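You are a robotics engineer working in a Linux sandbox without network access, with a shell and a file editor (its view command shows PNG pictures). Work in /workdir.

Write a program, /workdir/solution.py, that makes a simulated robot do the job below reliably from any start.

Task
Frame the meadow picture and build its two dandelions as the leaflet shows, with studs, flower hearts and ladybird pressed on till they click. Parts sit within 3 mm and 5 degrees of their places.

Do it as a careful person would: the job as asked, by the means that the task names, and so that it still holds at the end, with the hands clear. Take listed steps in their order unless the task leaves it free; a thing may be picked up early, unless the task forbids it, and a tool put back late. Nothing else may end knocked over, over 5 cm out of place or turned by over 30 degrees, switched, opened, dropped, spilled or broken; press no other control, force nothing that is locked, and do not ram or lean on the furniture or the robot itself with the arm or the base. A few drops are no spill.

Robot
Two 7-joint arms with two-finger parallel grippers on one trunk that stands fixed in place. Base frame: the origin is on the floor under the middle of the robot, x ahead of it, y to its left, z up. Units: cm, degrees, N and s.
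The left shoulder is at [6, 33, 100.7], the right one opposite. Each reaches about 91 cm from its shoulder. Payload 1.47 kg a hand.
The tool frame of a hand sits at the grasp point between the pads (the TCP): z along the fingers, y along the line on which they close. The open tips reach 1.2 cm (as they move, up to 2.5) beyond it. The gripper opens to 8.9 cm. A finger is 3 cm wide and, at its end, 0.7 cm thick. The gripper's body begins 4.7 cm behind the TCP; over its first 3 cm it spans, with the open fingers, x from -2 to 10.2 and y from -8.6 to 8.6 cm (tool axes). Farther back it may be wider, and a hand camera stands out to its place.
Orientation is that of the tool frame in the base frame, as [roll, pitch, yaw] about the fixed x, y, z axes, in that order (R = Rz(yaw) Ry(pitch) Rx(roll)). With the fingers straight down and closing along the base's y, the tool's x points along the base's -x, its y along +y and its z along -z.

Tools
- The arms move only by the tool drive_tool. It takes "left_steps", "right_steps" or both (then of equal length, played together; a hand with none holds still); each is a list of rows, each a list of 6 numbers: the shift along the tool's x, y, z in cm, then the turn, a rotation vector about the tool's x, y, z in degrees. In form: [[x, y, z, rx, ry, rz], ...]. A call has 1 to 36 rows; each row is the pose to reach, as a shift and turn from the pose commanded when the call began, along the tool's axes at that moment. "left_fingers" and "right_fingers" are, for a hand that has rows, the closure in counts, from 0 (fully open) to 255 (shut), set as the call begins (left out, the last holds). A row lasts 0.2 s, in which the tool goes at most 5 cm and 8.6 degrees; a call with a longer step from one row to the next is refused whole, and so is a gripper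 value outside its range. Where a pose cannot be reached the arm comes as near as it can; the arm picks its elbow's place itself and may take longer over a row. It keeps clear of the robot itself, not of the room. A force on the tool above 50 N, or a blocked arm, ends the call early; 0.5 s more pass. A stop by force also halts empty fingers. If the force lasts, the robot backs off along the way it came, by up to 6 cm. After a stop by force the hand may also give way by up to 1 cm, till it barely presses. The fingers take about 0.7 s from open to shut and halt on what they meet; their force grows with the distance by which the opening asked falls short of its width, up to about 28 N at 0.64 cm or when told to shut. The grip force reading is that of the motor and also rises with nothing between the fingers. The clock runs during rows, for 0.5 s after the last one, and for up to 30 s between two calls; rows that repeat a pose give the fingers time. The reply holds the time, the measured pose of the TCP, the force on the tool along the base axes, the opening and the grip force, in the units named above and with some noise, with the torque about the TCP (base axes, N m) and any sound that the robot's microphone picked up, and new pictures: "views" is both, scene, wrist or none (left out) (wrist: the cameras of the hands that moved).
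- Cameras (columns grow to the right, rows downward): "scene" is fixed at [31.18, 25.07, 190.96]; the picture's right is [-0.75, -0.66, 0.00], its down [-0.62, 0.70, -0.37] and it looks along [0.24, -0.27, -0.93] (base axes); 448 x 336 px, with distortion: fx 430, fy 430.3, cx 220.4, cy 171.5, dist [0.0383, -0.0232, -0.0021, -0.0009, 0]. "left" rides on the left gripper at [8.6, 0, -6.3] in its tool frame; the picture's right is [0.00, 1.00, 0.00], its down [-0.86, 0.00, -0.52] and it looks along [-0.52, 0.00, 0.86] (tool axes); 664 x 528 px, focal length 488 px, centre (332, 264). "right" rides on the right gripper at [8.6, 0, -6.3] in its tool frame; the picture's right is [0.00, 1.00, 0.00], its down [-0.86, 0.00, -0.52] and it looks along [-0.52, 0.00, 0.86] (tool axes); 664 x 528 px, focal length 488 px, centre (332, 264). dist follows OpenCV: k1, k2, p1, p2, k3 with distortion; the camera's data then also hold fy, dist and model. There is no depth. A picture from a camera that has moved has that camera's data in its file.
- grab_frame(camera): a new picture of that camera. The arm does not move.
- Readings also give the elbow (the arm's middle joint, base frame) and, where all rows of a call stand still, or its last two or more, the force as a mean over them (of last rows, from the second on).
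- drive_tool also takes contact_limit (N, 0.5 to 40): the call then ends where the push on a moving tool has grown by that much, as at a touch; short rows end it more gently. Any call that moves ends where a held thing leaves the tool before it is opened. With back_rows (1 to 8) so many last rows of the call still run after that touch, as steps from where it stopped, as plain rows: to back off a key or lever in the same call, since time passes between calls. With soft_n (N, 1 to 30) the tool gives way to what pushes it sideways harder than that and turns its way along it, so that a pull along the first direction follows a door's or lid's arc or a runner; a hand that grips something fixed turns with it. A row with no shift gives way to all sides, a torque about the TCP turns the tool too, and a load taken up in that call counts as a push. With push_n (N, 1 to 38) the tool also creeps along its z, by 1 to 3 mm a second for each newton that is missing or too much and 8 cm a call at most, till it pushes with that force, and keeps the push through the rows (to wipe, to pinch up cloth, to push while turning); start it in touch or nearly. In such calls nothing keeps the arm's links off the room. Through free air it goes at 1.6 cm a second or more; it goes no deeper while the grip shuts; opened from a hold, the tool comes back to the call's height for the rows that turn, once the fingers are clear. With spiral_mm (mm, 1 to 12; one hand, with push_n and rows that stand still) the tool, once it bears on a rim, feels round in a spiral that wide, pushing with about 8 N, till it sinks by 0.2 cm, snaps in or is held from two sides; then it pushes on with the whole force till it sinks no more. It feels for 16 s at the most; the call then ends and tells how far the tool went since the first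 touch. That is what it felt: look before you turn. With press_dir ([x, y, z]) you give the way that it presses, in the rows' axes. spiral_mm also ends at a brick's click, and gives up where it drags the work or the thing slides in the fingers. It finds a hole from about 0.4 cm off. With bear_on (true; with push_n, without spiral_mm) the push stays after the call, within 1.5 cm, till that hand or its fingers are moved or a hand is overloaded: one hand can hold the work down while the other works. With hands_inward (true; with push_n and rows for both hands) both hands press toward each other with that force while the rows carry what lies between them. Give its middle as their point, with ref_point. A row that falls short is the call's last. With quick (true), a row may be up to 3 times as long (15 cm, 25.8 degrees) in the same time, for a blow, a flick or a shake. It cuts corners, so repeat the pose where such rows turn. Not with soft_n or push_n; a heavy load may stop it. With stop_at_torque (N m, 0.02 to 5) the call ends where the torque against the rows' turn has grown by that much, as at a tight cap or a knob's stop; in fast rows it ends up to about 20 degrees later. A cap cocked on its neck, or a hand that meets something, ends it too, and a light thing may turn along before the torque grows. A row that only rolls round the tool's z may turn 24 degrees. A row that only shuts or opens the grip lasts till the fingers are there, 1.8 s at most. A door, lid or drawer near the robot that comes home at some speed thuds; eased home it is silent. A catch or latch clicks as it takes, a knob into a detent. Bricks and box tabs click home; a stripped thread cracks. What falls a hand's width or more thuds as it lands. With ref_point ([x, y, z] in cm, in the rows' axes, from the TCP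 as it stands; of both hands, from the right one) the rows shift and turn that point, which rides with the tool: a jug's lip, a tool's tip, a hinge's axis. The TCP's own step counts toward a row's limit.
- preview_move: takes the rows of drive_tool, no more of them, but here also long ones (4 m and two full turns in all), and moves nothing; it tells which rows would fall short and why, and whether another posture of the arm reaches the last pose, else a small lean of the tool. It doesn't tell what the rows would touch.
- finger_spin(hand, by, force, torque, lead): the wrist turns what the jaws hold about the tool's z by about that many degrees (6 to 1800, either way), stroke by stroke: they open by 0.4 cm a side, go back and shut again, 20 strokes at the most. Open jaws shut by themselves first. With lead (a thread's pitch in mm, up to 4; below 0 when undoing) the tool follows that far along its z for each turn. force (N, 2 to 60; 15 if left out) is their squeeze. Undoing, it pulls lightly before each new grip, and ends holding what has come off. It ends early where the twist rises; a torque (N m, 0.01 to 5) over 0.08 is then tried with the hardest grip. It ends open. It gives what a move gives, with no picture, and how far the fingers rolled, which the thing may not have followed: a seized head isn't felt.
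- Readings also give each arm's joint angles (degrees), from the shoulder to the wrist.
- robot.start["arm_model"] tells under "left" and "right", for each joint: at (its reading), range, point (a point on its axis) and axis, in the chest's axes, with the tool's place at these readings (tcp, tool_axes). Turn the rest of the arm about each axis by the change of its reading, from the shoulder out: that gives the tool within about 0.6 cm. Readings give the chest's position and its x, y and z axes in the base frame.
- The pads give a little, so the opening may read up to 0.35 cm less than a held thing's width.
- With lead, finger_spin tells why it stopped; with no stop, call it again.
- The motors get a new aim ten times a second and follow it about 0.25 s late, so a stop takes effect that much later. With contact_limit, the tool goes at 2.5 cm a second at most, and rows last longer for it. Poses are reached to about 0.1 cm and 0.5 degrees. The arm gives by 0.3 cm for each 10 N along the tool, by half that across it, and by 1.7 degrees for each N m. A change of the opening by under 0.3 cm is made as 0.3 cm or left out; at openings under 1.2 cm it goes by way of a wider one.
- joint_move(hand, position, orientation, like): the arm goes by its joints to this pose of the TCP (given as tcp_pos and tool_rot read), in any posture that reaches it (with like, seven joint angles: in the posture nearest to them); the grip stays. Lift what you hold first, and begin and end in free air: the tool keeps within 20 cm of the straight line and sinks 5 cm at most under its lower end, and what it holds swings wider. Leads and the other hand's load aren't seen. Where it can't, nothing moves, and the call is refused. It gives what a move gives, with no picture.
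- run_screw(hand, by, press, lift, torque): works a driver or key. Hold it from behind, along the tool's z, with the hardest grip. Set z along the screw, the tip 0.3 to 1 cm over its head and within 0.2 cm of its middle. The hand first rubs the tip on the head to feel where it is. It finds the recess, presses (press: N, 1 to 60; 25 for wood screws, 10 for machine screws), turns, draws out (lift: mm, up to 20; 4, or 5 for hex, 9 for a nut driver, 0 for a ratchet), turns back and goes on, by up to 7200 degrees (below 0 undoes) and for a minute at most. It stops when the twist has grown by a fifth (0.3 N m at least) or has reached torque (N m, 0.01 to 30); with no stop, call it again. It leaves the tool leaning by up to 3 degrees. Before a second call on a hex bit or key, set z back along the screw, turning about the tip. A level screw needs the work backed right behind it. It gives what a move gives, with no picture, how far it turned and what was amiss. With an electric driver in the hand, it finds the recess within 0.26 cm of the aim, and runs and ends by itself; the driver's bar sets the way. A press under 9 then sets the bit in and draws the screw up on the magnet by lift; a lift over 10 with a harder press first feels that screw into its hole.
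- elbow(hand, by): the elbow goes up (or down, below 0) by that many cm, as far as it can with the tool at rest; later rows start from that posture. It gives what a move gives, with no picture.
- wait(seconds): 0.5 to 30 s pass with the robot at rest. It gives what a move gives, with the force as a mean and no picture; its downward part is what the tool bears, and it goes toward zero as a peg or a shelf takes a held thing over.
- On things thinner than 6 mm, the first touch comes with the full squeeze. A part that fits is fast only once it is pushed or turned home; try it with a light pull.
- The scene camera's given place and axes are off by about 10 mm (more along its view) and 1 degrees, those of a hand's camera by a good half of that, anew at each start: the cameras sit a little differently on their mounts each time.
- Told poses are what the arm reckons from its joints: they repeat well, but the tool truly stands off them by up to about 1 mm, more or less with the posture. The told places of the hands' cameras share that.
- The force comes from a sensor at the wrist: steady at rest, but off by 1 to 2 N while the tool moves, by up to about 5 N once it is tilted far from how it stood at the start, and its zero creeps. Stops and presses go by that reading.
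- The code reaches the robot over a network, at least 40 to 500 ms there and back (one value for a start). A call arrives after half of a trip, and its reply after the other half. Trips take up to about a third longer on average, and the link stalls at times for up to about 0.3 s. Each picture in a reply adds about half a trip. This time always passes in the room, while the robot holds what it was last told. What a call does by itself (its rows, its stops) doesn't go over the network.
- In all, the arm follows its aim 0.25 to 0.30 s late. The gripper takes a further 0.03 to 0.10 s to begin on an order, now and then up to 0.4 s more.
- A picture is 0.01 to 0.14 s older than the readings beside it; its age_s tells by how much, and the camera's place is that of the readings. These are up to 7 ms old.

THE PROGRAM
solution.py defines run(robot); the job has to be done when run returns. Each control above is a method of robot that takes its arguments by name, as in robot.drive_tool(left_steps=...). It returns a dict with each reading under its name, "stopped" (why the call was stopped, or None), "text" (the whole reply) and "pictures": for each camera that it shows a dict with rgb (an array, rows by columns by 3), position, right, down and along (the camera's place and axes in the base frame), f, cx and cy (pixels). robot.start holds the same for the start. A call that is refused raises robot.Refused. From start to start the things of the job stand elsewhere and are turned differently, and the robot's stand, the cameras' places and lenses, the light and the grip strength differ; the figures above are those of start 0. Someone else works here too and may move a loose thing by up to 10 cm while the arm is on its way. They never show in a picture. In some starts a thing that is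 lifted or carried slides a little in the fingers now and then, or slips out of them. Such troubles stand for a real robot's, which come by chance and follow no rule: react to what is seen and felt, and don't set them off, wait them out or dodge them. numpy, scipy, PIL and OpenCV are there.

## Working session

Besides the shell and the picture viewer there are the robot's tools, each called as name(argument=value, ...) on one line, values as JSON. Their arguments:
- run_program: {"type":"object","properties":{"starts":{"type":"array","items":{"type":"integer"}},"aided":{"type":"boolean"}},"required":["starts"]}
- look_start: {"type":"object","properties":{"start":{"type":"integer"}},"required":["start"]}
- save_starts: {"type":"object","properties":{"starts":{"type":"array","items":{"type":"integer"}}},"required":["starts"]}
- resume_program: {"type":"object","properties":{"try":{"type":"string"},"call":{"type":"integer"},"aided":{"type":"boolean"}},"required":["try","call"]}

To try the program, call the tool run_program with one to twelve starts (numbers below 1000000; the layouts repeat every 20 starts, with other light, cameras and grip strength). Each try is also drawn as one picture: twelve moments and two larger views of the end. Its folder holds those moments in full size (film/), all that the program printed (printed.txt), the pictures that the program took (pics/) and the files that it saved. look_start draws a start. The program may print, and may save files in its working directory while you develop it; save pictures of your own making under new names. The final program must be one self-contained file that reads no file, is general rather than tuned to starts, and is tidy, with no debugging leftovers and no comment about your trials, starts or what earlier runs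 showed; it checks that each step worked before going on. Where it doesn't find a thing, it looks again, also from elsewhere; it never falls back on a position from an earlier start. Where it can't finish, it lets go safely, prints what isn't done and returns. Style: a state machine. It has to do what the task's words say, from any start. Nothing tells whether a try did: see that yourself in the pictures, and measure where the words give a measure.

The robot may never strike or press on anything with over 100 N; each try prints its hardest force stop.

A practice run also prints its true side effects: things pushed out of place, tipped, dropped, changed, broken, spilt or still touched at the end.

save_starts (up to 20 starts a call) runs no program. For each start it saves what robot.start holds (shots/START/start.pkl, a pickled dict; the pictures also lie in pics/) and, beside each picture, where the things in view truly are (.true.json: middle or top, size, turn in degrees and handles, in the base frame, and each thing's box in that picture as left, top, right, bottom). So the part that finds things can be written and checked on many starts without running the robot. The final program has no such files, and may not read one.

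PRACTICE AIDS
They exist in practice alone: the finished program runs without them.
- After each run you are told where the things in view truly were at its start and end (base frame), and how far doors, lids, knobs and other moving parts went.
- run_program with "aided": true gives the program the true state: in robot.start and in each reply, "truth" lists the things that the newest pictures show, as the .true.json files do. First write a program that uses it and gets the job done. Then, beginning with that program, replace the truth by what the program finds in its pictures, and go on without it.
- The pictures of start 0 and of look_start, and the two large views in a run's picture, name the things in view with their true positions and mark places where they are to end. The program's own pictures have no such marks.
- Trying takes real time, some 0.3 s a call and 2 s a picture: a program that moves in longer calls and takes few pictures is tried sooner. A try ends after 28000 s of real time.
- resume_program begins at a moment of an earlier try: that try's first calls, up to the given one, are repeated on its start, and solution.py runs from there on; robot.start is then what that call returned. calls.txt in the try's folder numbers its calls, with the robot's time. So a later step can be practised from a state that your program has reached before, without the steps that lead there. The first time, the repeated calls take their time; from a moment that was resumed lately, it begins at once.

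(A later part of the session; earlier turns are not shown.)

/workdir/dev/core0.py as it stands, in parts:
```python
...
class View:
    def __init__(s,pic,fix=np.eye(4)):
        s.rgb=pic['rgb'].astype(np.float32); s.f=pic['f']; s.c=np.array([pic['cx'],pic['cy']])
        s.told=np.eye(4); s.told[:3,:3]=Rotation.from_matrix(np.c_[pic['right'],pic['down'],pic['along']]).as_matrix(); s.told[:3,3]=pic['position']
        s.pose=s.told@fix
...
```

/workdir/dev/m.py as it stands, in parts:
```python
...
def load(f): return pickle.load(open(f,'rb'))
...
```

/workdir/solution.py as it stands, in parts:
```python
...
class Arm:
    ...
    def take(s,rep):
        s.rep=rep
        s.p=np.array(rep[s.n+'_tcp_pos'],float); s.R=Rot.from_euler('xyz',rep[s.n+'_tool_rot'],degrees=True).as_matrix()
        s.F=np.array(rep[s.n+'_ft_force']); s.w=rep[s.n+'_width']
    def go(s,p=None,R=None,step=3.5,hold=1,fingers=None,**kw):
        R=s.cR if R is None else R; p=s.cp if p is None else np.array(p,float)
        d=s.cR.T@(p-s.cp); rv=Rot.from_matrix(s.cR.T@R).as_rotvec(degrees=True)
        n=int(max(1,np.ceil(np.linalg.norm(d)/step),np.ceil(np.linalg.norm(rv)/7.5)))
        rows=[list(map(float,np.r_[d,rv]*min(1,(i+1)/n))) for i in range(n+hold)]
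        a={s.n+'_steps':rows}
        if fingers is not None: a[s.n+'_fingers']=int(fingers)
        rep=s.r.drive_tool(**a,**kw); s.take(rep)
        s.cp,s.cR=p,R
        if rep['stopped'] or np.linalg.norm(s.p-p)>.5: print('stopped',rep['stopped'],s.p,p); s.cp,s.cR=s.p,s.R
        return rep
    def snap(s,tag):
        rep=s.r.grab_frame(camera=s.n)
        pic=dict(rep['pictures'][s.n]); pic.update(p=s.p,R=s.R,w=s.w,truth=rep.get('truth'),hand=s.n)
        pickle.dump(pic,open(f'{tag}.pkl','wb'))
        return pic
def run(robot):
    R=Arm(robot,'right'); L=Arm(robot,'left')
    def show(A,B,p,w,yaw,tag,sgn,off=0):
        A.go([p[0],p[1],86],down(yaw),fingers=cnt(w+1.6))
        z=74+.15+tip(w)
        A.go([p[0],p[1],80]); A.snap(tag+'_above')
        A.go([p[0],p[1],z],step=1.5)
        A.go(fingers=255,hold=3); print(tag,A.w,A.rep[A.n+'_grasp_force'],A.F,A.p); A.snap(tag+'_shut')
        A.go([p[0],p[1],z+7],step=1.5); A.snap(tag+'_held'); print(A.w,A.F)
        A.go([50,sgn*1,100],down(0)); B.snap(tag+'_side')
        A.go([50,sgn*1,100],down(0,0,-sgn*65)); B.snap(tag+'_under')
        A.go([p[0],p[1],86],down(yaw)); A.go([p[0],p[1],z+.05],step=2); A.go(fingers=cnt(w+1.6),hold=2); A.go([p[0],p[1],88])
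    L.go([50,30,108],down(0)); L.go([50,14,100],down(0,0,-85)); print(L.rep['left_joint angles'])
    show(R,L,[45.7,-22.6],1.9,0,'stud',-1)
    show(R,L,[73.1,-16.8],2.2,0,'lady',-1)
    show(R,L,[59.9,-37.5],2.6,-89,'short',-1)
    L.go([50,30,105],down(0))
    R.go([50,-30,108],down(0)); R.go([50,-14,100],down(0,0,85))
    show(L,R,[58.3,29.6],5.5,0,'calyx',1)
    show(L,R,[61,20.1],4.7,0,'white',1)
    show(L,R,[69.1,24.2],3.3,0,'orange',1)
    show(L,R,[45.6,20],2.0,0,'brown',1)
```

View /workdir/v/a.png

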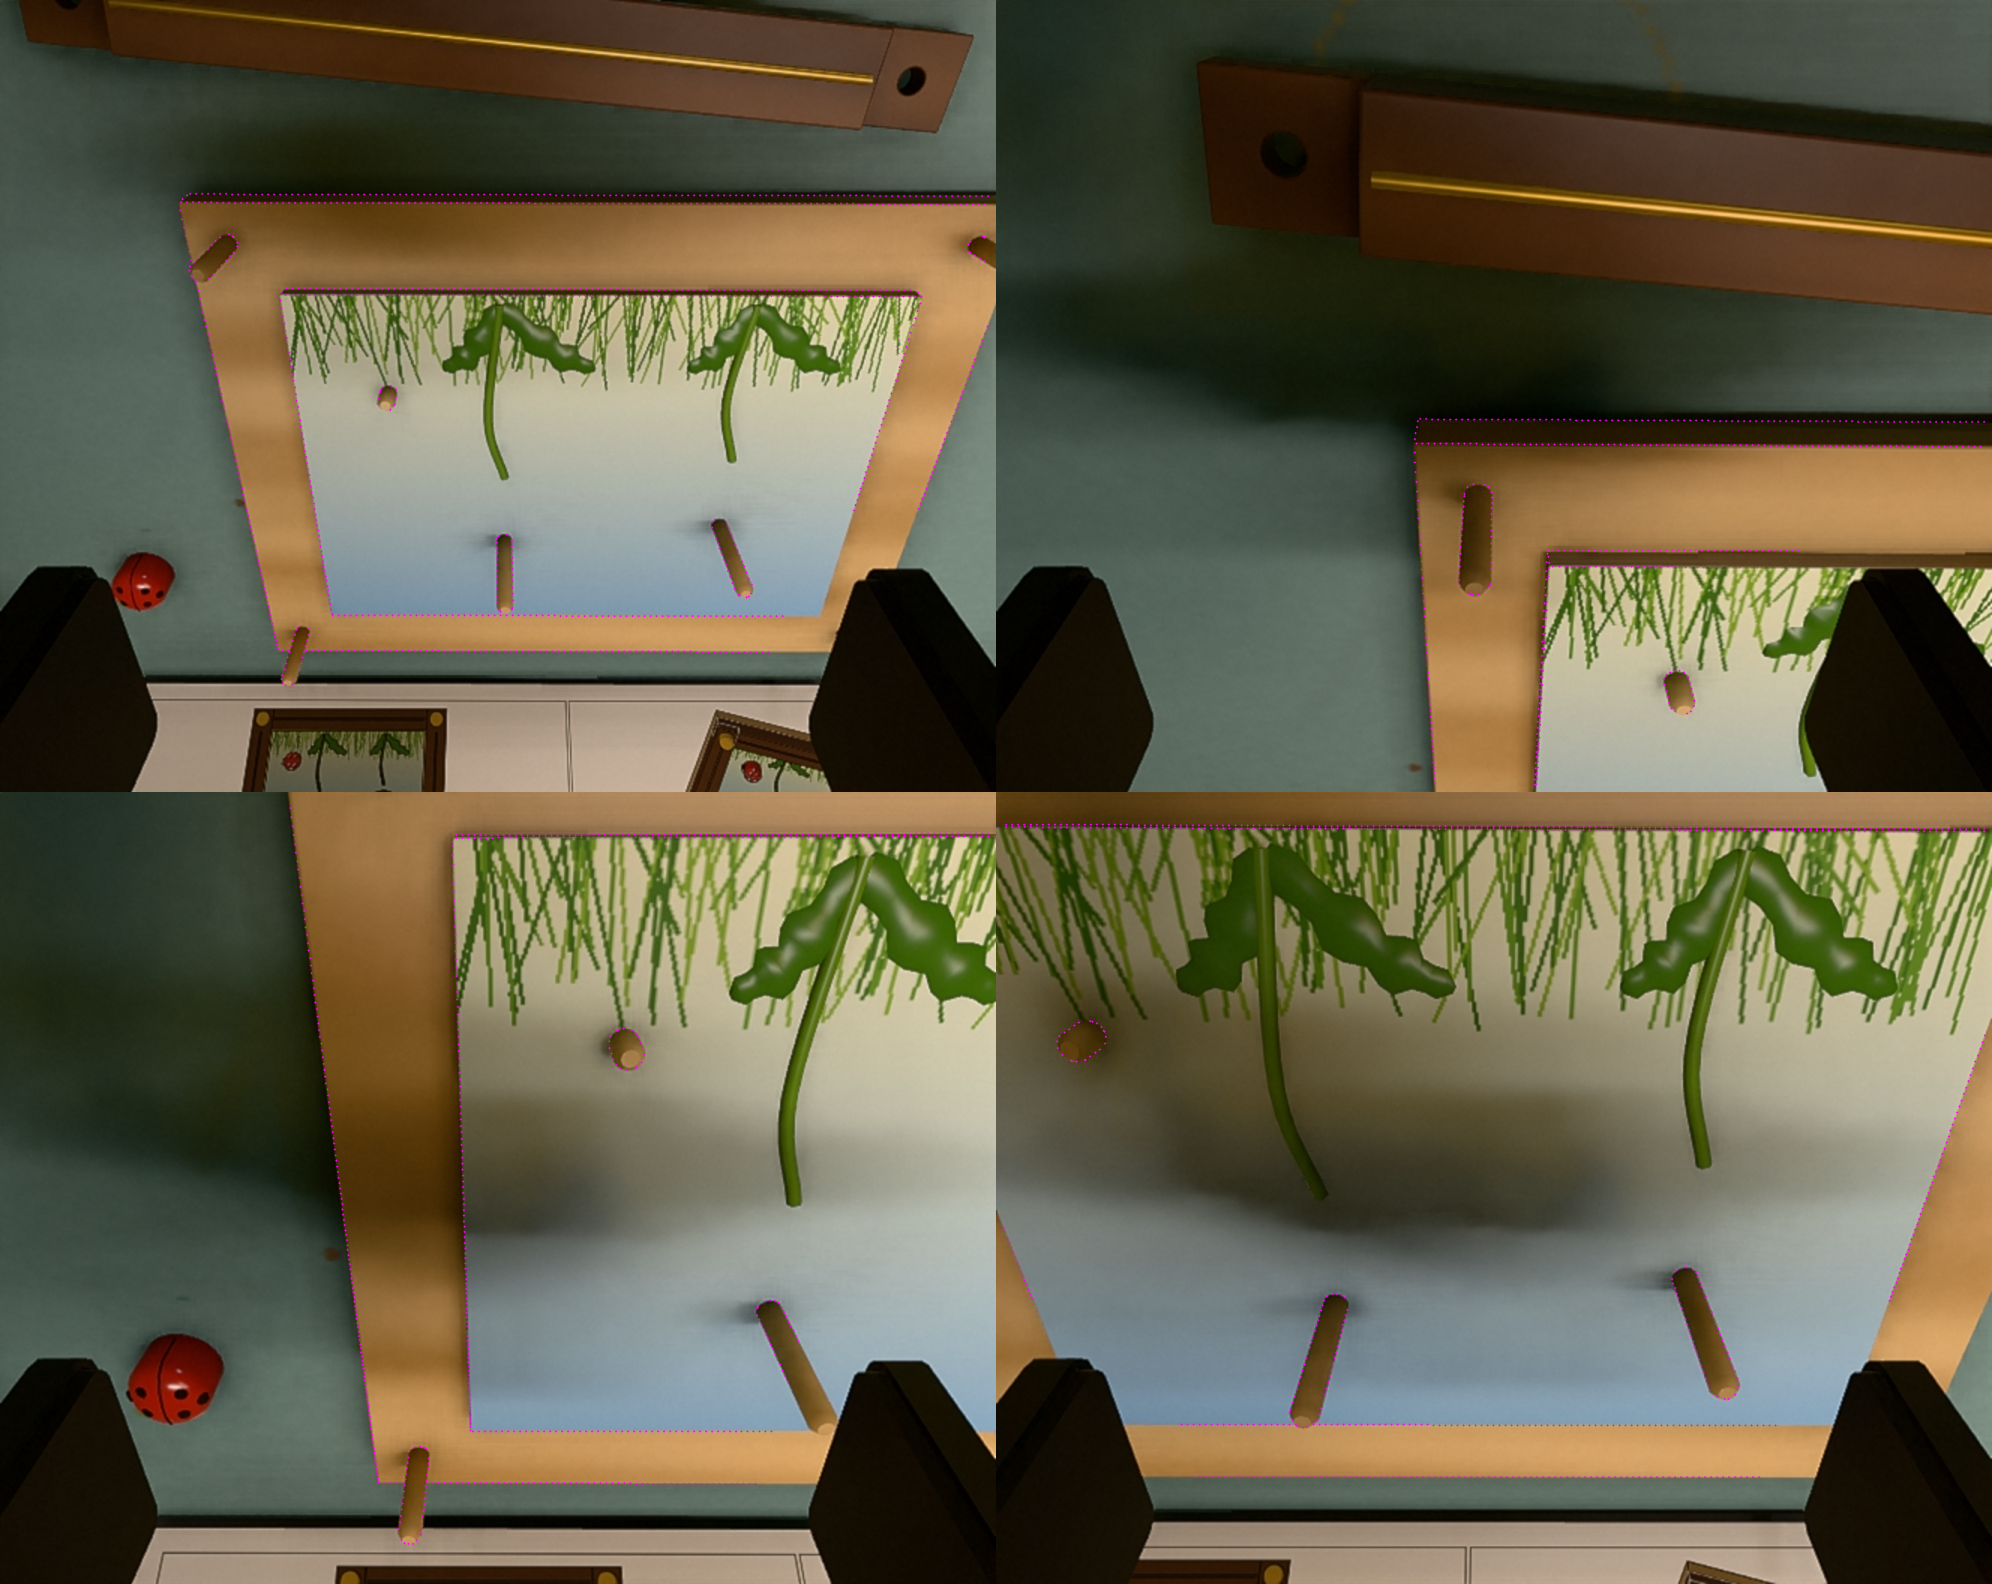

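```bash
cd /workdir && mkdir -p src && cat > src/a_geometry.py <<'EOF'
"""Frame the meadow picture and build its two dandelions (units: cm, degrees, N).

Each hand calibrates its camera on the picture board and maps the table. Then every
part is found, picked, measured in the fingers together with its peg, set on and checked.
"""
from dataclasses import dataclass, field
from itertools import product

import cv2
import numpy as np
from numpy.linalg import inv, norm
from scipy.ndimage import gaussian_filter1d
from scipy.spatial import ConvexHull
from scipy.spatial.transform import Rotation


# ---------------------------------------------------------------- geometry

X, Y, Z = np.eye(3)
FINGERS_DOWN = np.diag([-1.0, 1.0, -1.0, 1.0])


def frame(place=(0, 0, 0), turn=(0, 0, 0)):
    """A pose from a place and a rotation vector."""
    pose = np.eye(4)
    pose[:3, :3] = Rotation.from_rotvec(turn, degrees=True).as_matrix()
    pose[:3, 3] = place
    return pose


def flat(place, yaw=0.0):
    return frame(place, Z * yaw)


def apply(pose, points):
    return np.asarray(points, float) @ pose[:3, :3].T + pose[:3, 3]


def at(pose):
    return pose[:3, 3]


def shifted(pose, by):
    return frame(by) @ pose


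def placed(pose, place):
    return shifted(pose, np.asarray(place) - at(pose))


def turn_of(pose):
    return Rotation.from_matrix(pose[:3, :3]).as_rotvec(degrees=True)


def bearing(vector):
    return np.degrees(np.arctan2(vector[1], vector[0]))


def wrap(angle, period=360.0):
    return (angle + period / 2) % period - period / 2


def lean_of(pose):
    """The shortest turn that takes the vertical to the pose's z axis."""
    axis = np.cross(Z, pose[:3, 2])
    angle = np.degrees(np.arctan2(norm(axis), pose[2, 2]))
    return angle * (axis / norm(axis) if norm(axis) > 1e-9 else Y)


def yaw_of(pose):
    return bearing((frame(turn=-lean_of(pose)) @ pose)[:2, 0])


def tool_pose(place, yaw, lean=(0, 0, 0)):
    """Fingers down, the camera looking toward yaw; then the whole hand leant."""
    return frame(place, lean) @ flat((0, 0, 0), yaw) @ FINGERS_DOWN


def circle(radius, z, middle=(0, 0), corners=32):
    angle = np.linspace(0, 2 * np.pi, corners + 1)
    return np.c_[middle[0] + radius * np.cos(angle), middle[1] + radius * np.sin(angle),
                 np.full(corners + 1, z)]


class Solid:
    """A convex body that knows its outline and what it hides."""

    def __init__(self, points):
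        self.points = points = np.asarray(points, float)
        hull = ConvexHull(points)
        self.planes = np.unique(hull.equations.round(4), axis=0)
        self.middle = (points.min(0) + points.max(0)) / 2
        self.radius = norm(points - self.middle, axis=1).max()
        face, corner = np.divmod(np.arange(hull.simplices.size), 3)
        other = hull.neighbors[face, corner]
        bend = np.sum(hull.equations[face, :3] * hull.equations[other, :3], axis=1)
        keep = (face < other) & (bend < 1 - 1e-6)
        face, corner, other = face[keep], corner[keep], other[keep]
        self.ends = np.stack([points[hull.simplices[face, (corner + k) % 3]] for k in (1, 2)], 1)
        self.faces = np.stack([hull.equations[face], hull.equations[other]], 1)
        self.sharp = bend[keep] < 0.1

    def edges(self, eye):
        front = self.faces @ np.r_[eye, 1] > 0
        return self.ends[(front[:, 0] != front[:, 1]) | (self.sharp & front[:, 0])]

    def hides(self, points, eye, grow):
        ray = eye - points
        ray /= norm(ray, axis=1)[:, None]
        near = norm(np.cross(self.middle - points, ray), axis=1) < self.radius + 2 * abs(grow)
        height = points[near] @ self.planes[:, :3].T + self.planes[:, 3] - grow
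        rate = ray[near] @ self.planes[:, :3].T + 1e-12
        enters = np.where(rate < 0, -height / rate, -np.inf).max(1, initial=0.05)
        leaves = np.where(rate > 0, -height / rate, np.inf).min(1, initial=np.inf)
        near[near] = enters < leaves
        return near


def box(x, y, z):
    return Solid(list(product(x, y, z)))


def turned(profile, middle=(0, 0), corners=32):
    return Solid(np.vstack([circle(r, z, middle, corners)[:-1] for r, z in profile]))


@dataclass
class Shape:
    """Solids, and marks: lines drawn on their upper side."""
    solids: list
    marks: list = field(default_factory=list)
    outlined: bool = True

    def edges(self, eye):
        found = [solid.edges(eye) for solid in self.solids if self.outlined]
        found += [np.stack([m[:-1], m[1:]], 1) for m in self.marks if eye[2] > m[0, 2]]
        return np.vstack(found) if found else np.zeros((0, 2, 3))

    def cover(self, pose, grow=-0.01):
        return [(solid, pose, grow) for solid in self.solids]

EOF
cat > src/b_kit.py <<'EOF'

# ---------------------------------------------------------------- the kit

SLAB_TOP, PANEL_TOP, LAYER, PEG_STUB = 1.1, 1.6, 0.9, 0.88
CORNERS = [(-8.7, -11.7), (8.7, -11.7), (-8.7, 11.7), (8.7, 11.7)]
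LEFT_FLOWER, RIGHT_FLOWER, LADYBIRD_PEG = (2.2, 5.2), (3.0, -3.0), (-3.6, -7.0)


def peg(middle, foot, seat):
    top = seat + PEG_STUB
    return turned([(0.29, foot), (0.29, top - 0.17), (0.18, top)], middle, 16)


BOARD = Shape([box((-9.97, 9.97), (-12.97, 12.97), (0, SLAB_TOP)),
               box((-7.18, 7.18), (-10.18, 10.18), (SLAB_TOP, PANEL_TOP)),
               peg(LADYBIRD_PEG, PANEL_TOP, PANEL_TOP)]
              + [peg(m, SLAB_TOP, SLAB_TOP + 2 * LAYER) for m in CORNERS]
              + [peg(m, PANEL_TOP, PANEL_TOP + 3 * LAYER) for m in (LEFT_FLOWER, RIGHT_FLOWER)])

EOF
cat > src/c_view.py <<'EOF'

# ---------------------------------------------------------------- pictures

class View:
    """A hand camera's picture, with the poses of camera and tool."""

    def __init__(self, hand, picture):
        self.hand, self.width = hand, hand.width
        self.rgb = np.asarray(picture["rgb"], np.uint8)
        self.size = np.array(self.rgb.shape[1::-1])
        self.focal, self.centre = picture["f"], np.array([picture["cx"], picture["cy"]])
        self.told = camera_pose(picture)
        self.tool = self.told @ inv(hand.mount)

    @property
    def pose(self):
        return self.told @ self.hand.camera_error

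    def project(self, points):
        seen = apply(inv(self.pose), points)
        return seen[..., :2] / np.maximum(seen[..., 2:], 0.1) * self.focal + self.centre

    def inside(self, pixels, border=4):
        return ((pixels > border) & (pixels < self.size - 1 - border)).all(-1)

    def colours(self, pixels, image=None):
        pixels = pixels.astype(np.float32)
        return cv2.remap(self.rgb.astype(np.float32) if image is None else image, pixels[..., 0],
                         pixels[..., 1], cv2.INTER_LINEAR, borderMode=cv2.BORDER_REPLICATE)

    def fingers(self):
        return finger_shape(self.width).cover(self.tool, 0.12 + self.hand.doubt)

    def shows(self, points, cover):
        """Which points are in the picture and behind neither the fingers nor the cover."""
        seen = self.inside(self.project(points))
        for solid, pose, grow in self.fingers() + cover:
            back = inv(pose)
            seen[seen] = ~solid.hides(apply(back, points[seen]), apply(back, at(self.pose)), grow)
        return seen

    def contour(self, shape, pose, cover, count=500):
        """Points on the visible edges of a shape, and the edges' normals in the picture."""
        ends = apply(pose, shape.edges(apply(inv(pose), at(self.pose))))
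        ends = ends[(apply(inv(self.pose), ends)[..., 2] > 1).any(1)]
        along = np.diff(self.project(ends), axis=1)[:, 0]
        length = np.clip(norm(along, axis=1), 1e-6, 1200)
        run = np.r_[0, np.cumsum(length)]
        spacing = np.clip(run[-1] / count, 1.5, 6)
        stops = np.arange(spacing / 2, run[-1], spacing)
        edge = np.searchsorted(run, stops) - 1
        share = ((stops - run[edge]) / length[edge])[:, None]
        points = ends[edge, 0] * (1 - share) + ends[edge, 1] * share
        step = ends[edge, 1] - ends[edge, 0]
        along = self.project(points + 1e-3 * step) - self.project(points)
        normals = along[:, ::-1] * (-1, 1) / (norm(along, axis=1)[:, None] + 1e-12)
        seen = self.shows(points, shape.cover(pose) + cover)
        return points[seen], normals[seen]

    def flow(self, points, twists, origin):
        """How the points' pixels move for one unit of each twist (shift, turn) about origin."""
        spin = np.radians(twists[:, 3:])
        moves = twists[:, None, :3] + np.cross(spin[:, None], points - origin)
        return (self.project(points + 1e-3 * moves) - self.project(points)) * 1e3

    def edge_field(self, blur):
        """The structure tensor of the colour gradient, relative to the local brightness."""
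        image = cv2.GaussianBlur(self.rgb.astype(np.float32), None, blur)
        level = cv2.GaussianBlur(image, None, 4) + 14
        dv, du = [g * blur / level for g in np.gradient(image, axis=(0, 1))]
        return np.stack([du * du, du * dv, dv * dv], -1).sum(2)

    def nearest_edges(self, pixels, normals, reach):
        """The offset along each normal to the likeliest edge, and whether there is one."""
        if not len(pixels):
            return np.zeros(0), np.zeros(0, bool)
        offsets = np.arange(-reach - 3, reach + 3.01, 0.5)
        line = pixels[:, None] + offsets[:, None] * normals[:, None]
        aside = (normals[:, ::-1] * (1, -1))[:, None]
        image = self.rgb.astype(np.float32)
        profile = np.mean([self.colours(line + k * aside, image) for k in (-1.5, 0, 1.5)], axis=0)
        slope = 2 * gaussian_filter1d(profile, 1.8, axis=1, order=1)
        strength = norm(slope / (profile.mean(1, keepdims=True) + 14), axis=2)
        before, here, after = strength[:, 5:-7], strength[:, 6:-6], strength[:, 7:-5]
        peak = (here >= before) & (here > after) & (here > 0.025)
        best = (peak * np.sqrt(here) * np.exp(-(offsets[6:-6] / reach) ** 2)).argmax(1)
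        before, here, after, peak = (a[np.arange(len(best)), best]
                                     for a in (before, here, after, peak))
        between = 0.25 * (before - after) / np.minimum(before - 2 * here + after, -1e-9)
        return np.where(peak, offsets[6:-6][best] + between, 0), peak


def camera_pose(picture):
    axes = np.c_[picture["right"], picture["down"], picture["along"]]
    return frame(picture["position"], Rotation.from_matrix(axes).as_rotvec(degrees=True))


def freedoms(shifts=(), turns=()):
    """Twists, each as long as the doubt along it."""
    return np.array([np.r_[s, 0, 0, 0] for s in shifts] + [np.r_[0, 0, 0, t] for t in turns])


def twisted(pose, twist, origin):
    return frame(origin + twist[:3], twist[3:]) @ frame(-origin) @ pose


def search(view, shape, pose, free, cover):
    """Coarse fit: the pose within the freedoms whose contour lies best on the picture's edges."""
    points, normals = view.contour(shape, pose, cover)
    if len(points) < 8:
        return pose
    every = len(points) // 300 + 1
    points, (nu, nv) = points[::every], normals[::every].T
    pixels, flow = view.project(points), view.flow(points, free, at(pose))
    chance = np.random.default_rng(0)
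    parents = np.zeros((1, len(free)))
    for spread, blur, count in ((1.1, 3, 2500), (0.35, 3, 1200), (0.15, 1.5, 1200), (0.05, 1.5, 600)):
        tensor = view.edge_field(blur)
        trials = np.vstack([parents, parents[chance.integers(len(parents), size=count)]
                            + spread * chance.normal(size=(count, len(free)))])
        u, v = np.moveaxis(np.rint(pixels + np.tensordot(trials, flow, 1)).astype(int)
                           .clip(0, view.size - 1), -1, 0)
        uu, uv, vv = np.moveaxis(tensor[v, u], -1, 0)
        across = np.maximum(uu * nu * nu + 2 * uv * nu * nv + vv * nv * nv, 0)
        strength = np.maximum(np.sqrt(across) - np.sqrt(np.maximum(uu + vv - across, 0)), 0)
        score = (strength / (strength + 0.08)).mean(1) - 0.004 * (trials ** 2).sum(1)
        parents = trials[np.argsort(-score)[:12]]
    return twisted(pose, parents[0] @ free, at(pose))


def edge_rows(view, shape, pose, cover, reach):
    """The contour's points, normals, offsets to the picture's edges and robust weights."""
    points, normals = view.contour(shape, pose, cover)
    offsets, found = view.nearest_edges(view.project(points), normals, reach)
    return points, normals, offsets, found / (1 + (2.5 * offsets / reach) ** 2) ** 2


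def refine(view, shape, pose, free, cover, reaches=(5, 3, 2, 2), expected=None):
    """Fine fit. Gives the pose and the share of its contour that lies on edges."""
    expected = pose if expected is None else expected
    origin = at(expected)
    change = pose @ inv(expected)
    amounts = np.r_[apply(change, origin) - origin, turn_of(change)] @ np.linalg.pinv(free)
    for reach in reaches:
        points, normals, offsets, weights = edge_rows(view, shape, pose, cover, reach)
        if len(points) < 8:
            return pose, 0.0
        rates = np.sum(view.flow(points, free, at(pose)) * normals, axis=2)
        weights = weights * 8 / np.sqrt(len(points)) / reach ** 2 * 4
        amounts += np.linalg.solve(rates * weights @ rates.T + np.eye(len(free)),
                                   rates @ (weights * offsets) - amounts)
        pose = twisted(expected, amounts @ free, origin)
    return pose, float(np.mean((weights > 0) & (np.abs(offsets) < 1.3)))


def fit(view, shape, pose, free, cover, reaches=(5, 3, 2, 2)):
    return refine(view, shape, search(view, shape, pose, free, cover), free, cover, reaches, pose)


def calibrate(hand, views, board, table_known):
    """Fits the hand camera's mounting and the board's pose to all views at once."""
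    ways = freedoms([X, Y, Z * (0.001 if table_known else 3)], [Z])
    doubt = np.array([0.6, 0.6, 1.3, 0.7, 0.7, 0.7])
    loose = freedoms([X * 0.9, Y * 0.9, Z * 0.9], [Z * 0.7])
    matches = [refine(v, BOARD, search(v, BOARD, board, loose, []), freedoms(np.eye(3), np.eye(3)),
                      [], (6, 4, 3, 2)) for v in views]
    good = [(v, inv(v.pose) @ pose) for v, (pose, support) in zip(views, matches) if support > 0.55]
    sights = []
    for view, seen in good:
        pose = view.pose @ seen
        points, normals, offsets, weights = edge_rows(view, BOARD, pose, [], 2)
        sights.append((view, apply(inv(pose), points), normals,
                       np.sum(view.project(points) * normals, axis=1) + offsets, weights))
    for _ in range(6):
        error = np.r_[at(hand.camera_error), turn_of(hand.camera_error)]
        stiffness = np.r_[1 / doubt ** 2, np.ones(4)]
        matrix, vector = np.diag(stiffness), -stiffness * np.r_[error, np.zeros(4)]
        for view, points, normals, lines, weights in sights:
            points = apply(board, points)
            axes = view.pose[:3, :3].T
            flow = np.vstack([-view.flow(points, freedoms(axes, axes), at(view.pose)),
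                              view.flow(points, ways, at(board))])
            rates = np.sum(flow * normals, axis=2)
            matrix += rates * weights @ rates.T
            vector += rates @ (weights * (lines - np.sum(view.project(points) * normals, axis=1)))
        step = np.linalg.solve(matrix, vector)
        hand.camera_error = hand.camera_error @ frame(step[:3], step[3:6])
        board = twisted(board, step[6:] @ ways, at(board))
    misses = [np.average(np.abs(lines - np.sum(view.project(apply(board, points)) * normals, 1)),
                         weights=weights) for view, points, normals, lines, weights in sights]
    return board, misses


# ---------------------------------------------------------------- maps

class Grid:
    """The table's plane as an array: rows along x, columns along y."""
    CORNER, SPAN = np.array([20.0, -85.0]), (96, 160)

    def __init__(self, per_cm):
        self.per_cm = per_cm
        self.shape = tuple(int(s * per_cm) for s in self.SPAN)
        self.xy = self.place(np.moveaxis(np.indices(self.shape), 0, -1))

    def place(self, cells):
        return self.CORNER + np.asarray(cells) / self.per_cm

    def cells(self, points):
        cells = np.rint((np.asarray(points)[..., :2] - self.CORNER) * self.per_cm).astype(int)
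        return cells.clip(0, np.array(self.shape) - 1)

    def read(self, array, points):
        cells = self.cells(points)
        return array[cells[..., 0], cells[..., 1]]

    def stamp(self, points):
        """The cells under the points' convex hull."""
        mask = np.zeros(self.shape, np.uint8)
        outline = cv2.convexHull(np.ascontiguousarray(self.cells(points)[:, ::-1], np.int32))
        return cv2.fillConvexPoly(mask, outline, 1) > 0

    def disc(self, radius):
        reach = int(round(radius * self.per_cm))
        return (np.hypot(*np.indices((2 * reach + 1,) * 2) - reach) <= reach + 0.3).astype(np.uint8)

    def from_above(self, view, z, cover=()):
        """The view's colours on the level z, and where it shows that level."""
        pixels = view.project(np.dstack([self.xy, np.full(self.shape, z)]))
        clear = np.ones(view.rgb.shape[:2], np.uint8)
        for solid, pose, _ in view.fingers() + list(cover):
            outline = view.project(apply(pose, solid.points)).clip(-5000, 5000)
            cv2.fillConvexPoly(clear, cv2.convexHull(outline.astype(np.int32)), 0)
        clear = cv2.erode(clear, np.ones((3, 3)), iterations=int(5 + 50 * view.hand.doubt))
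        smooth = cv2.GaussianBlur(view.rgb.astype(np.float32), None, 1.0)
        seen = view.inside(pixels, 2) & (view.colours(pixels, clear.astype(np.float32)) > 0.5)
        return view.colours(pixels, smooth), seen


COARSE, FINE = Grid(2), Grid(5)


def mean_under(values, seen, kernel, least):
    """The mean of the seen values under a kernel, NaN where too little of it is seen."""
    kernel = kernel.astype(np.float32) / kernel.sum()
    seen = seen.astype(np.float32)
    share = cv2.filter2D(seen, -1, kernel, borderType=cv2.BORDER_CONSTANT)
    total = cv2.filter2D(values.astype(np.float32) * seen, -1, kernel, borderType=cv2.BORDER_CONSTANT)
    return np.where(share > least, total / np.maximum(share, least), np.nan)


def oblong(grid, half, yaw, size):
    """A kernel: the oblong with these half sides, turned by yaw, in a square of half side size."""
    reach = int(size * grid.per_cm)
    x, y = (np.indices((2 * reach + 1,) * 2) - reach) / grid.per_cm
    c, s = np.cos(np.radians(yaw)), np.sin(np.radians(yaw))
    return (np.abs(x * c + y * s) <= half[0]) & (np.abs(y * c - x * s) <= half[1])


def find_board(view, levels, cover_at=lambda pose: []):
    """The board's pose by its warm-coloured border, checked on its edges; or None."""
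    best = (0.25, None)
    for z in levels:
        colours, seen = COARSE.from_above(view, z + PANEL_TOP)
        if seen.sum() < 1000:
            continue
        warmth = (colours[..., 0] - colours[..., 2]) / np.median(colours[seen][:, 1])
        warm = np.clip((warmth - 0.1) / 0.25, 0, 1)
        for yaw in range(-36, 37, 4):
            outer, edge, window, core = (oblong(COARSE, (10 + d, 13 + d), yaw, 19)
                                         for d in (1.6, 0, -2.7, -4.3))
            score = np.nan_to_num(mean_under(warm, seen, edge & ~window, 0.6) - np.maximum(
                mean_under(warm, seen, outer & ~edge, 0.5), mean_under(warm, seen, window & ~core, 0.6)))
            cell = np.unravel_index(score.argmax(), score.shape)
            if score[cell] > best[0]:
                best = (score[cell], flat(np.r_[COARSE.place(cell), z], yaw))
    if best[1] is None:
        return None
    free = freedoms([X * 0.5, Y * 0.5, Z * (1.2 if len(levels) > 1 else 0.1)], [Z * 2])
    pose, support = fit(view, BOARD, best[1], free, cover_at(best[1]), (8, 5, 3, 3))
    return pose if support > 0.4 else None

EOF
cat > src/d_hand.py <<'EOF'

# ---------------------------------------------------------------- hands

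FULL_OPENING, ARM_LENGTH, HAND_LENGTH, WRIST_OFFSET = 8.9, 62.4, 24.65, 7.6


class Trouble(Exception):
    """A step did not go as it should."""


class Stopped(Trouble):
    """The robot ended a move early."""


def tip_reach(width):
    """How far the fingertips stand beyond the TCP at this opening."""
    return np.sqrt(5.5 ** 2 - (width / 2 - 0.893) ** 2) - 3.004


def finger_boxes(width):
    """Pad, bracket and knuckle of both fingers as ranges along the tool's x, y and z."""
    tip = tip_reach(width)
    sizes = ((1.5, 0, 0.72, 0, 4.0), (0.95, 0.72, 1.45, 0.65, 4.0), (1.6, 0, 4.2, 3.8, 8.0))
    return [((-x, x), (side * (width / 2 + y0), side * (width / 2 + y1)), (tip - z1, tip - z0))
            for x, y0, y1, z0, z1 in sizes for side in (1, -1)]


def finger_shape(width):
    return Shape([box(*ranges) for ranges in finger_boxes(width)])


class Hand:
    """One arm with its gripper and camera."""

    def __init__(self, robot, name):
        self.robot, self.name = robot, name
        self.side = 1 if name == "left" else -1
        start = robot.start
        model = start["arm_model"][name]
        self.shoulder = np.add(start["chest position"], model["point"][0])
        self.read(start)
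        self.pose[:3, :3] = Rotation.from_matrix(np.transpose(model["tool_axes"])).as_matrix()
        self.aim = self.pose
        self.mount = inv(self.pose) @ camera_pose(start["pictures"][name])
        self.camera_error = np.eye(4)
        self.doubt = 0.8
        self.table = None

    def read(self, reply):
        turn = Rotation.from_euler("xyz", reply[self.name + "_tool_rot"], degrees=True)
        self.pose = frame(reply[self.name + "_tcp_pos"], turn.as_rotvec(degrees=True))
        self.width = reply[self.name + "_width"]
        self.force = np.array(reply[self.name + "_ft_force"])
        self.roll_joint = reply[self.name + "_joint angles"][6]
        self.elbow = np.array(reply[self.name + "_elbow"])

    def outward(self, place):
        return bearing(np.asarray(place)[:2] - self.shoulder[:2])

    def wind(self, pose):
        """The hand's yaw from the outward direction; the last joint can't pass 0 or 360."""
        return (yaw_of(pose @ FINGERS_DOWN) - self.outward(at(pose))) % 360

    def spare(self, pose):
        """By how many cm the pose is within reach; negative if it is not."""
        if not 22 <= self.wind(pose) <= 338:
            return -100.0
        arm = at(pose) - HAND_LENGTH * pose[:3, 2] - self.shoulder
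        along = arm @ pose[:3, 2]
        stretch = np.hypot(along, norm(arm - along * pose[:3, 2]) - WRIST_OFFSET)
        return min(ARM_LENGTH - stretch, stretch - 22)

    def path(self, goals, step=4.4):
        """Poses from the present aim through the goals, close enough together to be rows."""
        def split(pose, wind):
            return np.r_[at(pose), wind, lean_of(pose @ FINGERS_DOWN)]

        wind = 180 - self.roll_joint
        last = split(self.aim, wind + wrap(self.wind(self.aim) - wind))
        poses = []
        for goal in goals:
            new = split(goal, self.wind(goal))
            if abs(wrap(new[3] - last[3])) < 5:
                new[3] = last[3] + wrap(new[3] - last[3])
            yaws = [s[3] + self.outward(s[:3]) for s in (last, new)]
            turn = abs(yaws[1] - yaws[0]) + norm(new[4:] - last[4:])
            count = int(np.ceil(max(norm(new[:3] - last[:3]) / step, turn / 8, 1e-3)))
            for share in np.arange(1, count + 1) / count:
                state = last + share * (new - last)
                poses.append(tool_pose(state[:3], yaws[0] + share * (yaws[1] - yaws[0]), state[4:]))
            last = new
        return poses

    def call(self, poses, opening=None, **options):
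        """One call of drive_tool through these poses."""
        steps = [inv(self.aim) @ pose for pose in poses]
        options[self.name + "_steps"] = [np.r_[at(s), turn_of(s)].round(4).tolist() for s in steps]
        if opening is not None:
            counts = np.clip(round(255 * (1 - opening / FULL_OPENING)), 0, 255)
            options[self.name + "_fingers"] = int(counts)
        reply = self.robot.drive_tool(**options)
        self.read(reply)
        astray = reply["stopped"] or norm(at(self.pose) - at(poses[-1])) > 0.8
        self.aim = self.pose if astray else poses[-1]
        return reply

    def move(self, *goals, opening=None, step=4.4, look=False):
        """Goes through the goals in free air; with look, gives the view from the last."""
        poses = self.path(goals, step)
        poses += poses[-1:] * (2 if look else 0)
        while poses:
            rows, poses = poses[:36], poses[36:]
            turns = [norm(turn_of(inv(self.aim) @ row)) > 165 for row in rows]
            if any(turns):
                rows, poses = rows[:turns.index(True)], rows[turns.index(True):] + poses
            reply = self.call(rows, opening, **({"views": "wrist"} if look and not poses else {}))
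            if reply["stopped"] or norm(at(self.pose) - at(rows[-1])) > 2:
                raise Stopped(reply["stopped"] or "a pose was out of reach")
        return View(self, reply["pictures"][self.name]) if look else None

    def feel(self, goal, limit, step=0.4):
        """Goes straight toward the goal; tells whether it met something on the way."""
        return bool(self.call(self.path([goal], step)[:36], contact_limit=limit)["stopped"])

    def grip(self, opening):
        self.call([self.aim] * 3, opening)

    def viewpoint(self, target, distance, wind):
        """A reachable pose from which the camera looks at the target, or None."""
        outward = self.outward(target)
        axis = flat((0, 0, 0), outward)[:3, 1]
        for lean in range(0, 50, 5):
            pose = tool_pose((0, 0, 0), outward + wind, -lean * axis)
            sight = apply(pose @ self.mount, np.array([0, -0.06, 1]) * distance)
            pose = shifted(pose, target - sight)
            if self.spare(pose) > 0.5:
                return pose
        return None

EOF
cat > dev/survey_run.py <<'EOF'
import pickle,time
def run(robot):
    H=[Hand(robot,'right'),Hand(robot,'left')]
    def park(h):
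        wind=np.clip(h.wind(h.aim),40,320)
        p=np.array([32,h.side*36,104.]); h.move(placed(h.aim,np.r_[at(h.aim)[:2],104]),tool_pose(p,h.outward(p)+wind))
    board=None; rec={}
    for h in H:
        v=View(h,robot.start['pictures'][h.name]); t=time.time()
        b=find_board(v,np.arange(64,85,2.)); print(h.name,None if b is None else (at(b).round(2),round(yaw_of(b),2)),time.time()-t)
        if board is None: board=b
    park(H[1])
    for h in H:
        views=[]; area=[]
        first=330 if h.roll_joint<0 else 30
        winds=[330,255,180,90] if first==330 else [30,105,180,270]
        for k,w in enumerate(winds):
            T=h.viewpoint(at(board),38,w)
            if T is None: print('none',w); continue
            views.append(h.move(T,look=True)); print(h.name,w,at(T).round(1),lean_of(T@FINGERS_DOWN).round(0),h.roll_joint,round(h.wind(h.pose)),h.elbow,(at(h.pose)-at(T)).round(2))
        t=time.time(); b,miss=calibrate(h,views,board,False); print('cal',at(b).round(2),yaw_of(b),np.round(miss,2),at(h.camera_error).round(2),turn_of(h.camera_error).round(2),time.time()-t)
        # touch
        spot=apply(b,[-5.5 if 0 else -8.7,h.side*5,SLAB_TOP])
        T=tool_pose(spot+Z*(tip_reach(0)+1.5),h.outward(spot)+winds[-1])
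        print('spare',h.spare(T))
        h.move(shifted(T,Z*8),T,opening=0); m=h.feel(shifted(T,-Z*3),3); z=at(h.pose)[2]-tip_reach(0); print('touch',m,z,h.force)
        h.table=z-SLAB_TOP
        h.move(shifted(T,Z*12)); 
        dz=h.table-at(b)[2]
        h.camera_error=inv(views[0].told)@shifted(views[0].pose,Z*dz)
        b,miss=calibrate(h,views,placed(b,np.r_[at(b)[:2],h.table]),True); print('cal',at(b).round(2),yaw_of(b),np.round(miss,2),at(h.camera_error).round(2),turn_of(h.camera_error).round(2))
        h.doubt=0; board=b
        for d,w in (((-17,4),winds[-1]+np.sign(winds[-1]-180)*60),((-14,31),winds[-1]+np.sign(winds[-1]-180)*60),((12,33),winds[-1]+np.sign(winds[-1]-180)*60)):
            T=h.viewpoint(at(b)+[d[0],d[1]*h.side,0],42,w)
            if T is None: print('none',d); continue
            area.append(h.move(T,opening=8.9,look=True)); print(h.name,d,w,at(T).round(1),lean_of(T@FINGERS_DOWN).round(0),h.roll_joint,round(h.wind(h.pose)),h.elbow,(at(h.pose)-at(T)).round(2))
        park(h); print('park',h.elbow)
        rec[h.name]=dict(err=h.camera_error,mount=h.mount,table=h.table,board=b,views=[dict(rgb=v.rgb,told=v.told,width=v.width,f=v.focal) for v in views+area])
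    pickle.dump(rec,open('rec.pkl','wb'))
EOF
cat src/a_geometry.py src/b_kit.py src/c_view.py src/d_hand.py > dev/lib.py; cat dev/lib.py dev/survey_run.py > solution.py
cat > dev/t1.py <<'EOF'
import sys; sys.path.insert(0,'dev')
from lib import *; import pickle,time
class R: pass
for i in range(20):
    r=R(); r.start=pickle.load(open(f'shots/{i}/start.pkl','rb')); o=[]
    for n in ('right','left'):
        h=Hand(r,n); t=time.time(); b=find_board(View(h,r.start['pictures'][n]),np.arange(64,85,2.))
        o.append((None if b is None else (at(b).round(1),round(yaw_of(b),1)),round(time.time()-t,1),round(h.wind(h.pose)),180-h.roll_joint))
    print(i,o)
EOF
python3 dev/t1.py
```

```text
0 [(None, 4.6, 328, 327.2), (None, 4.2, 315, 43.400000000000006)]
1 [(None, 4.4, 335, 321.0), (None, 4.6, 22, 317.0)]
2 [(None, 4.5, 328, 319.3), ((array([72.3, -3.7, 69.9]), np.float64(-2.3)), 4.1, 26, 331.9)]
3 [((array([75. , -1.5, 63.6]), np.float64(-0.8)), 4.1, 346, 325.7), (None, 4.1, 14, 324.7)]
4 [(None, 4.1, 331, 330.6), (None, 4.1, 12, 335.0)]
5 [(None, 4.2, 333, 329.6), (None, 4.5, 5, 336.3)]
6 [((array([ 60.2, -11.9,  78.1]), np.float64(-0.1)), 4.8, 347, 339.8), (None, 4.2, 14, 325.1)]
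7 [((array([70.9, -2.1, 63.2]), np.float64(0.2)), 4.4, 339, 327.9), (None, 4.4, 21, 334.8)]
8 [(None, 4.6, 335, 329.0), ((array([71. , -1.8, 64. ]), np.float64(0.1)), 4.6, 12, 316.0)]
9 [((array([ 58.7, -15.3,  79.2]), np.float64(1.7)), 4.5, 345, 330.8), ((array([71.2, -7.1, 62.3]), np.float64(-0.4)), 4.6, 22, 334.1)]
10 [(None, 4.8, 351, 337.6), ((array([61.3, -3.5, 73.7]), np.float64(0.1)), 4.6, 28, 330.6)]
11 [((array([71.6, -7.6, 66.4]), np.float64(0.2)), 4.7, 347, 323.3), ((array([ 69.1, -10.2,  66.3]), np.float64(-0.5)), 4.8, 30, 329.8)]
12 [((array([ 68.7, -56. ,  71.7]), np.float64(-7.1)), 4.4, 6, 23.099999999999994), (None, 4.6, 29, 330.6)]
13 [((array([67.3,  2. , 72.9]), np.float64(0.1)), 4.3, 332, 330.4), ((array([69. ,  0.2, 68.7]), np.float64(-0.6)), 4.5, 14, 337.7)]
14 [((array([69. ,  2.7, 67.9]), np.float64(0.2)), 4.5, 334, 328.3), ((array([67.4, -1.1, 65.3]), np.float64(0.5)), 4.2, 17, 316.6)]
15 [(None, 4.2, 349, 343.8), ((array([78.6,  1.2, 64.5]), np.float64(0.1)), 4.1, 26, 324.7)]
16 [(None, 4.4, 338, 320.0), (None, 4.3, 24, 332.8)]
17 [(None, 4.0, 334, 322.1), (None, 4.1, 19, 330.8)]
18 [((array([61.2, -3. , 74.6]), np.float64(-0.6)), 4.0, 334, 334.0), (None, 3.7, 13, 328.8)]
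19 [((array([74.2, -8.2, 68.3]), np.float64(0.1)), 4.0, 336, 319.4), (None, 3.6, 7, 333.6)]
```

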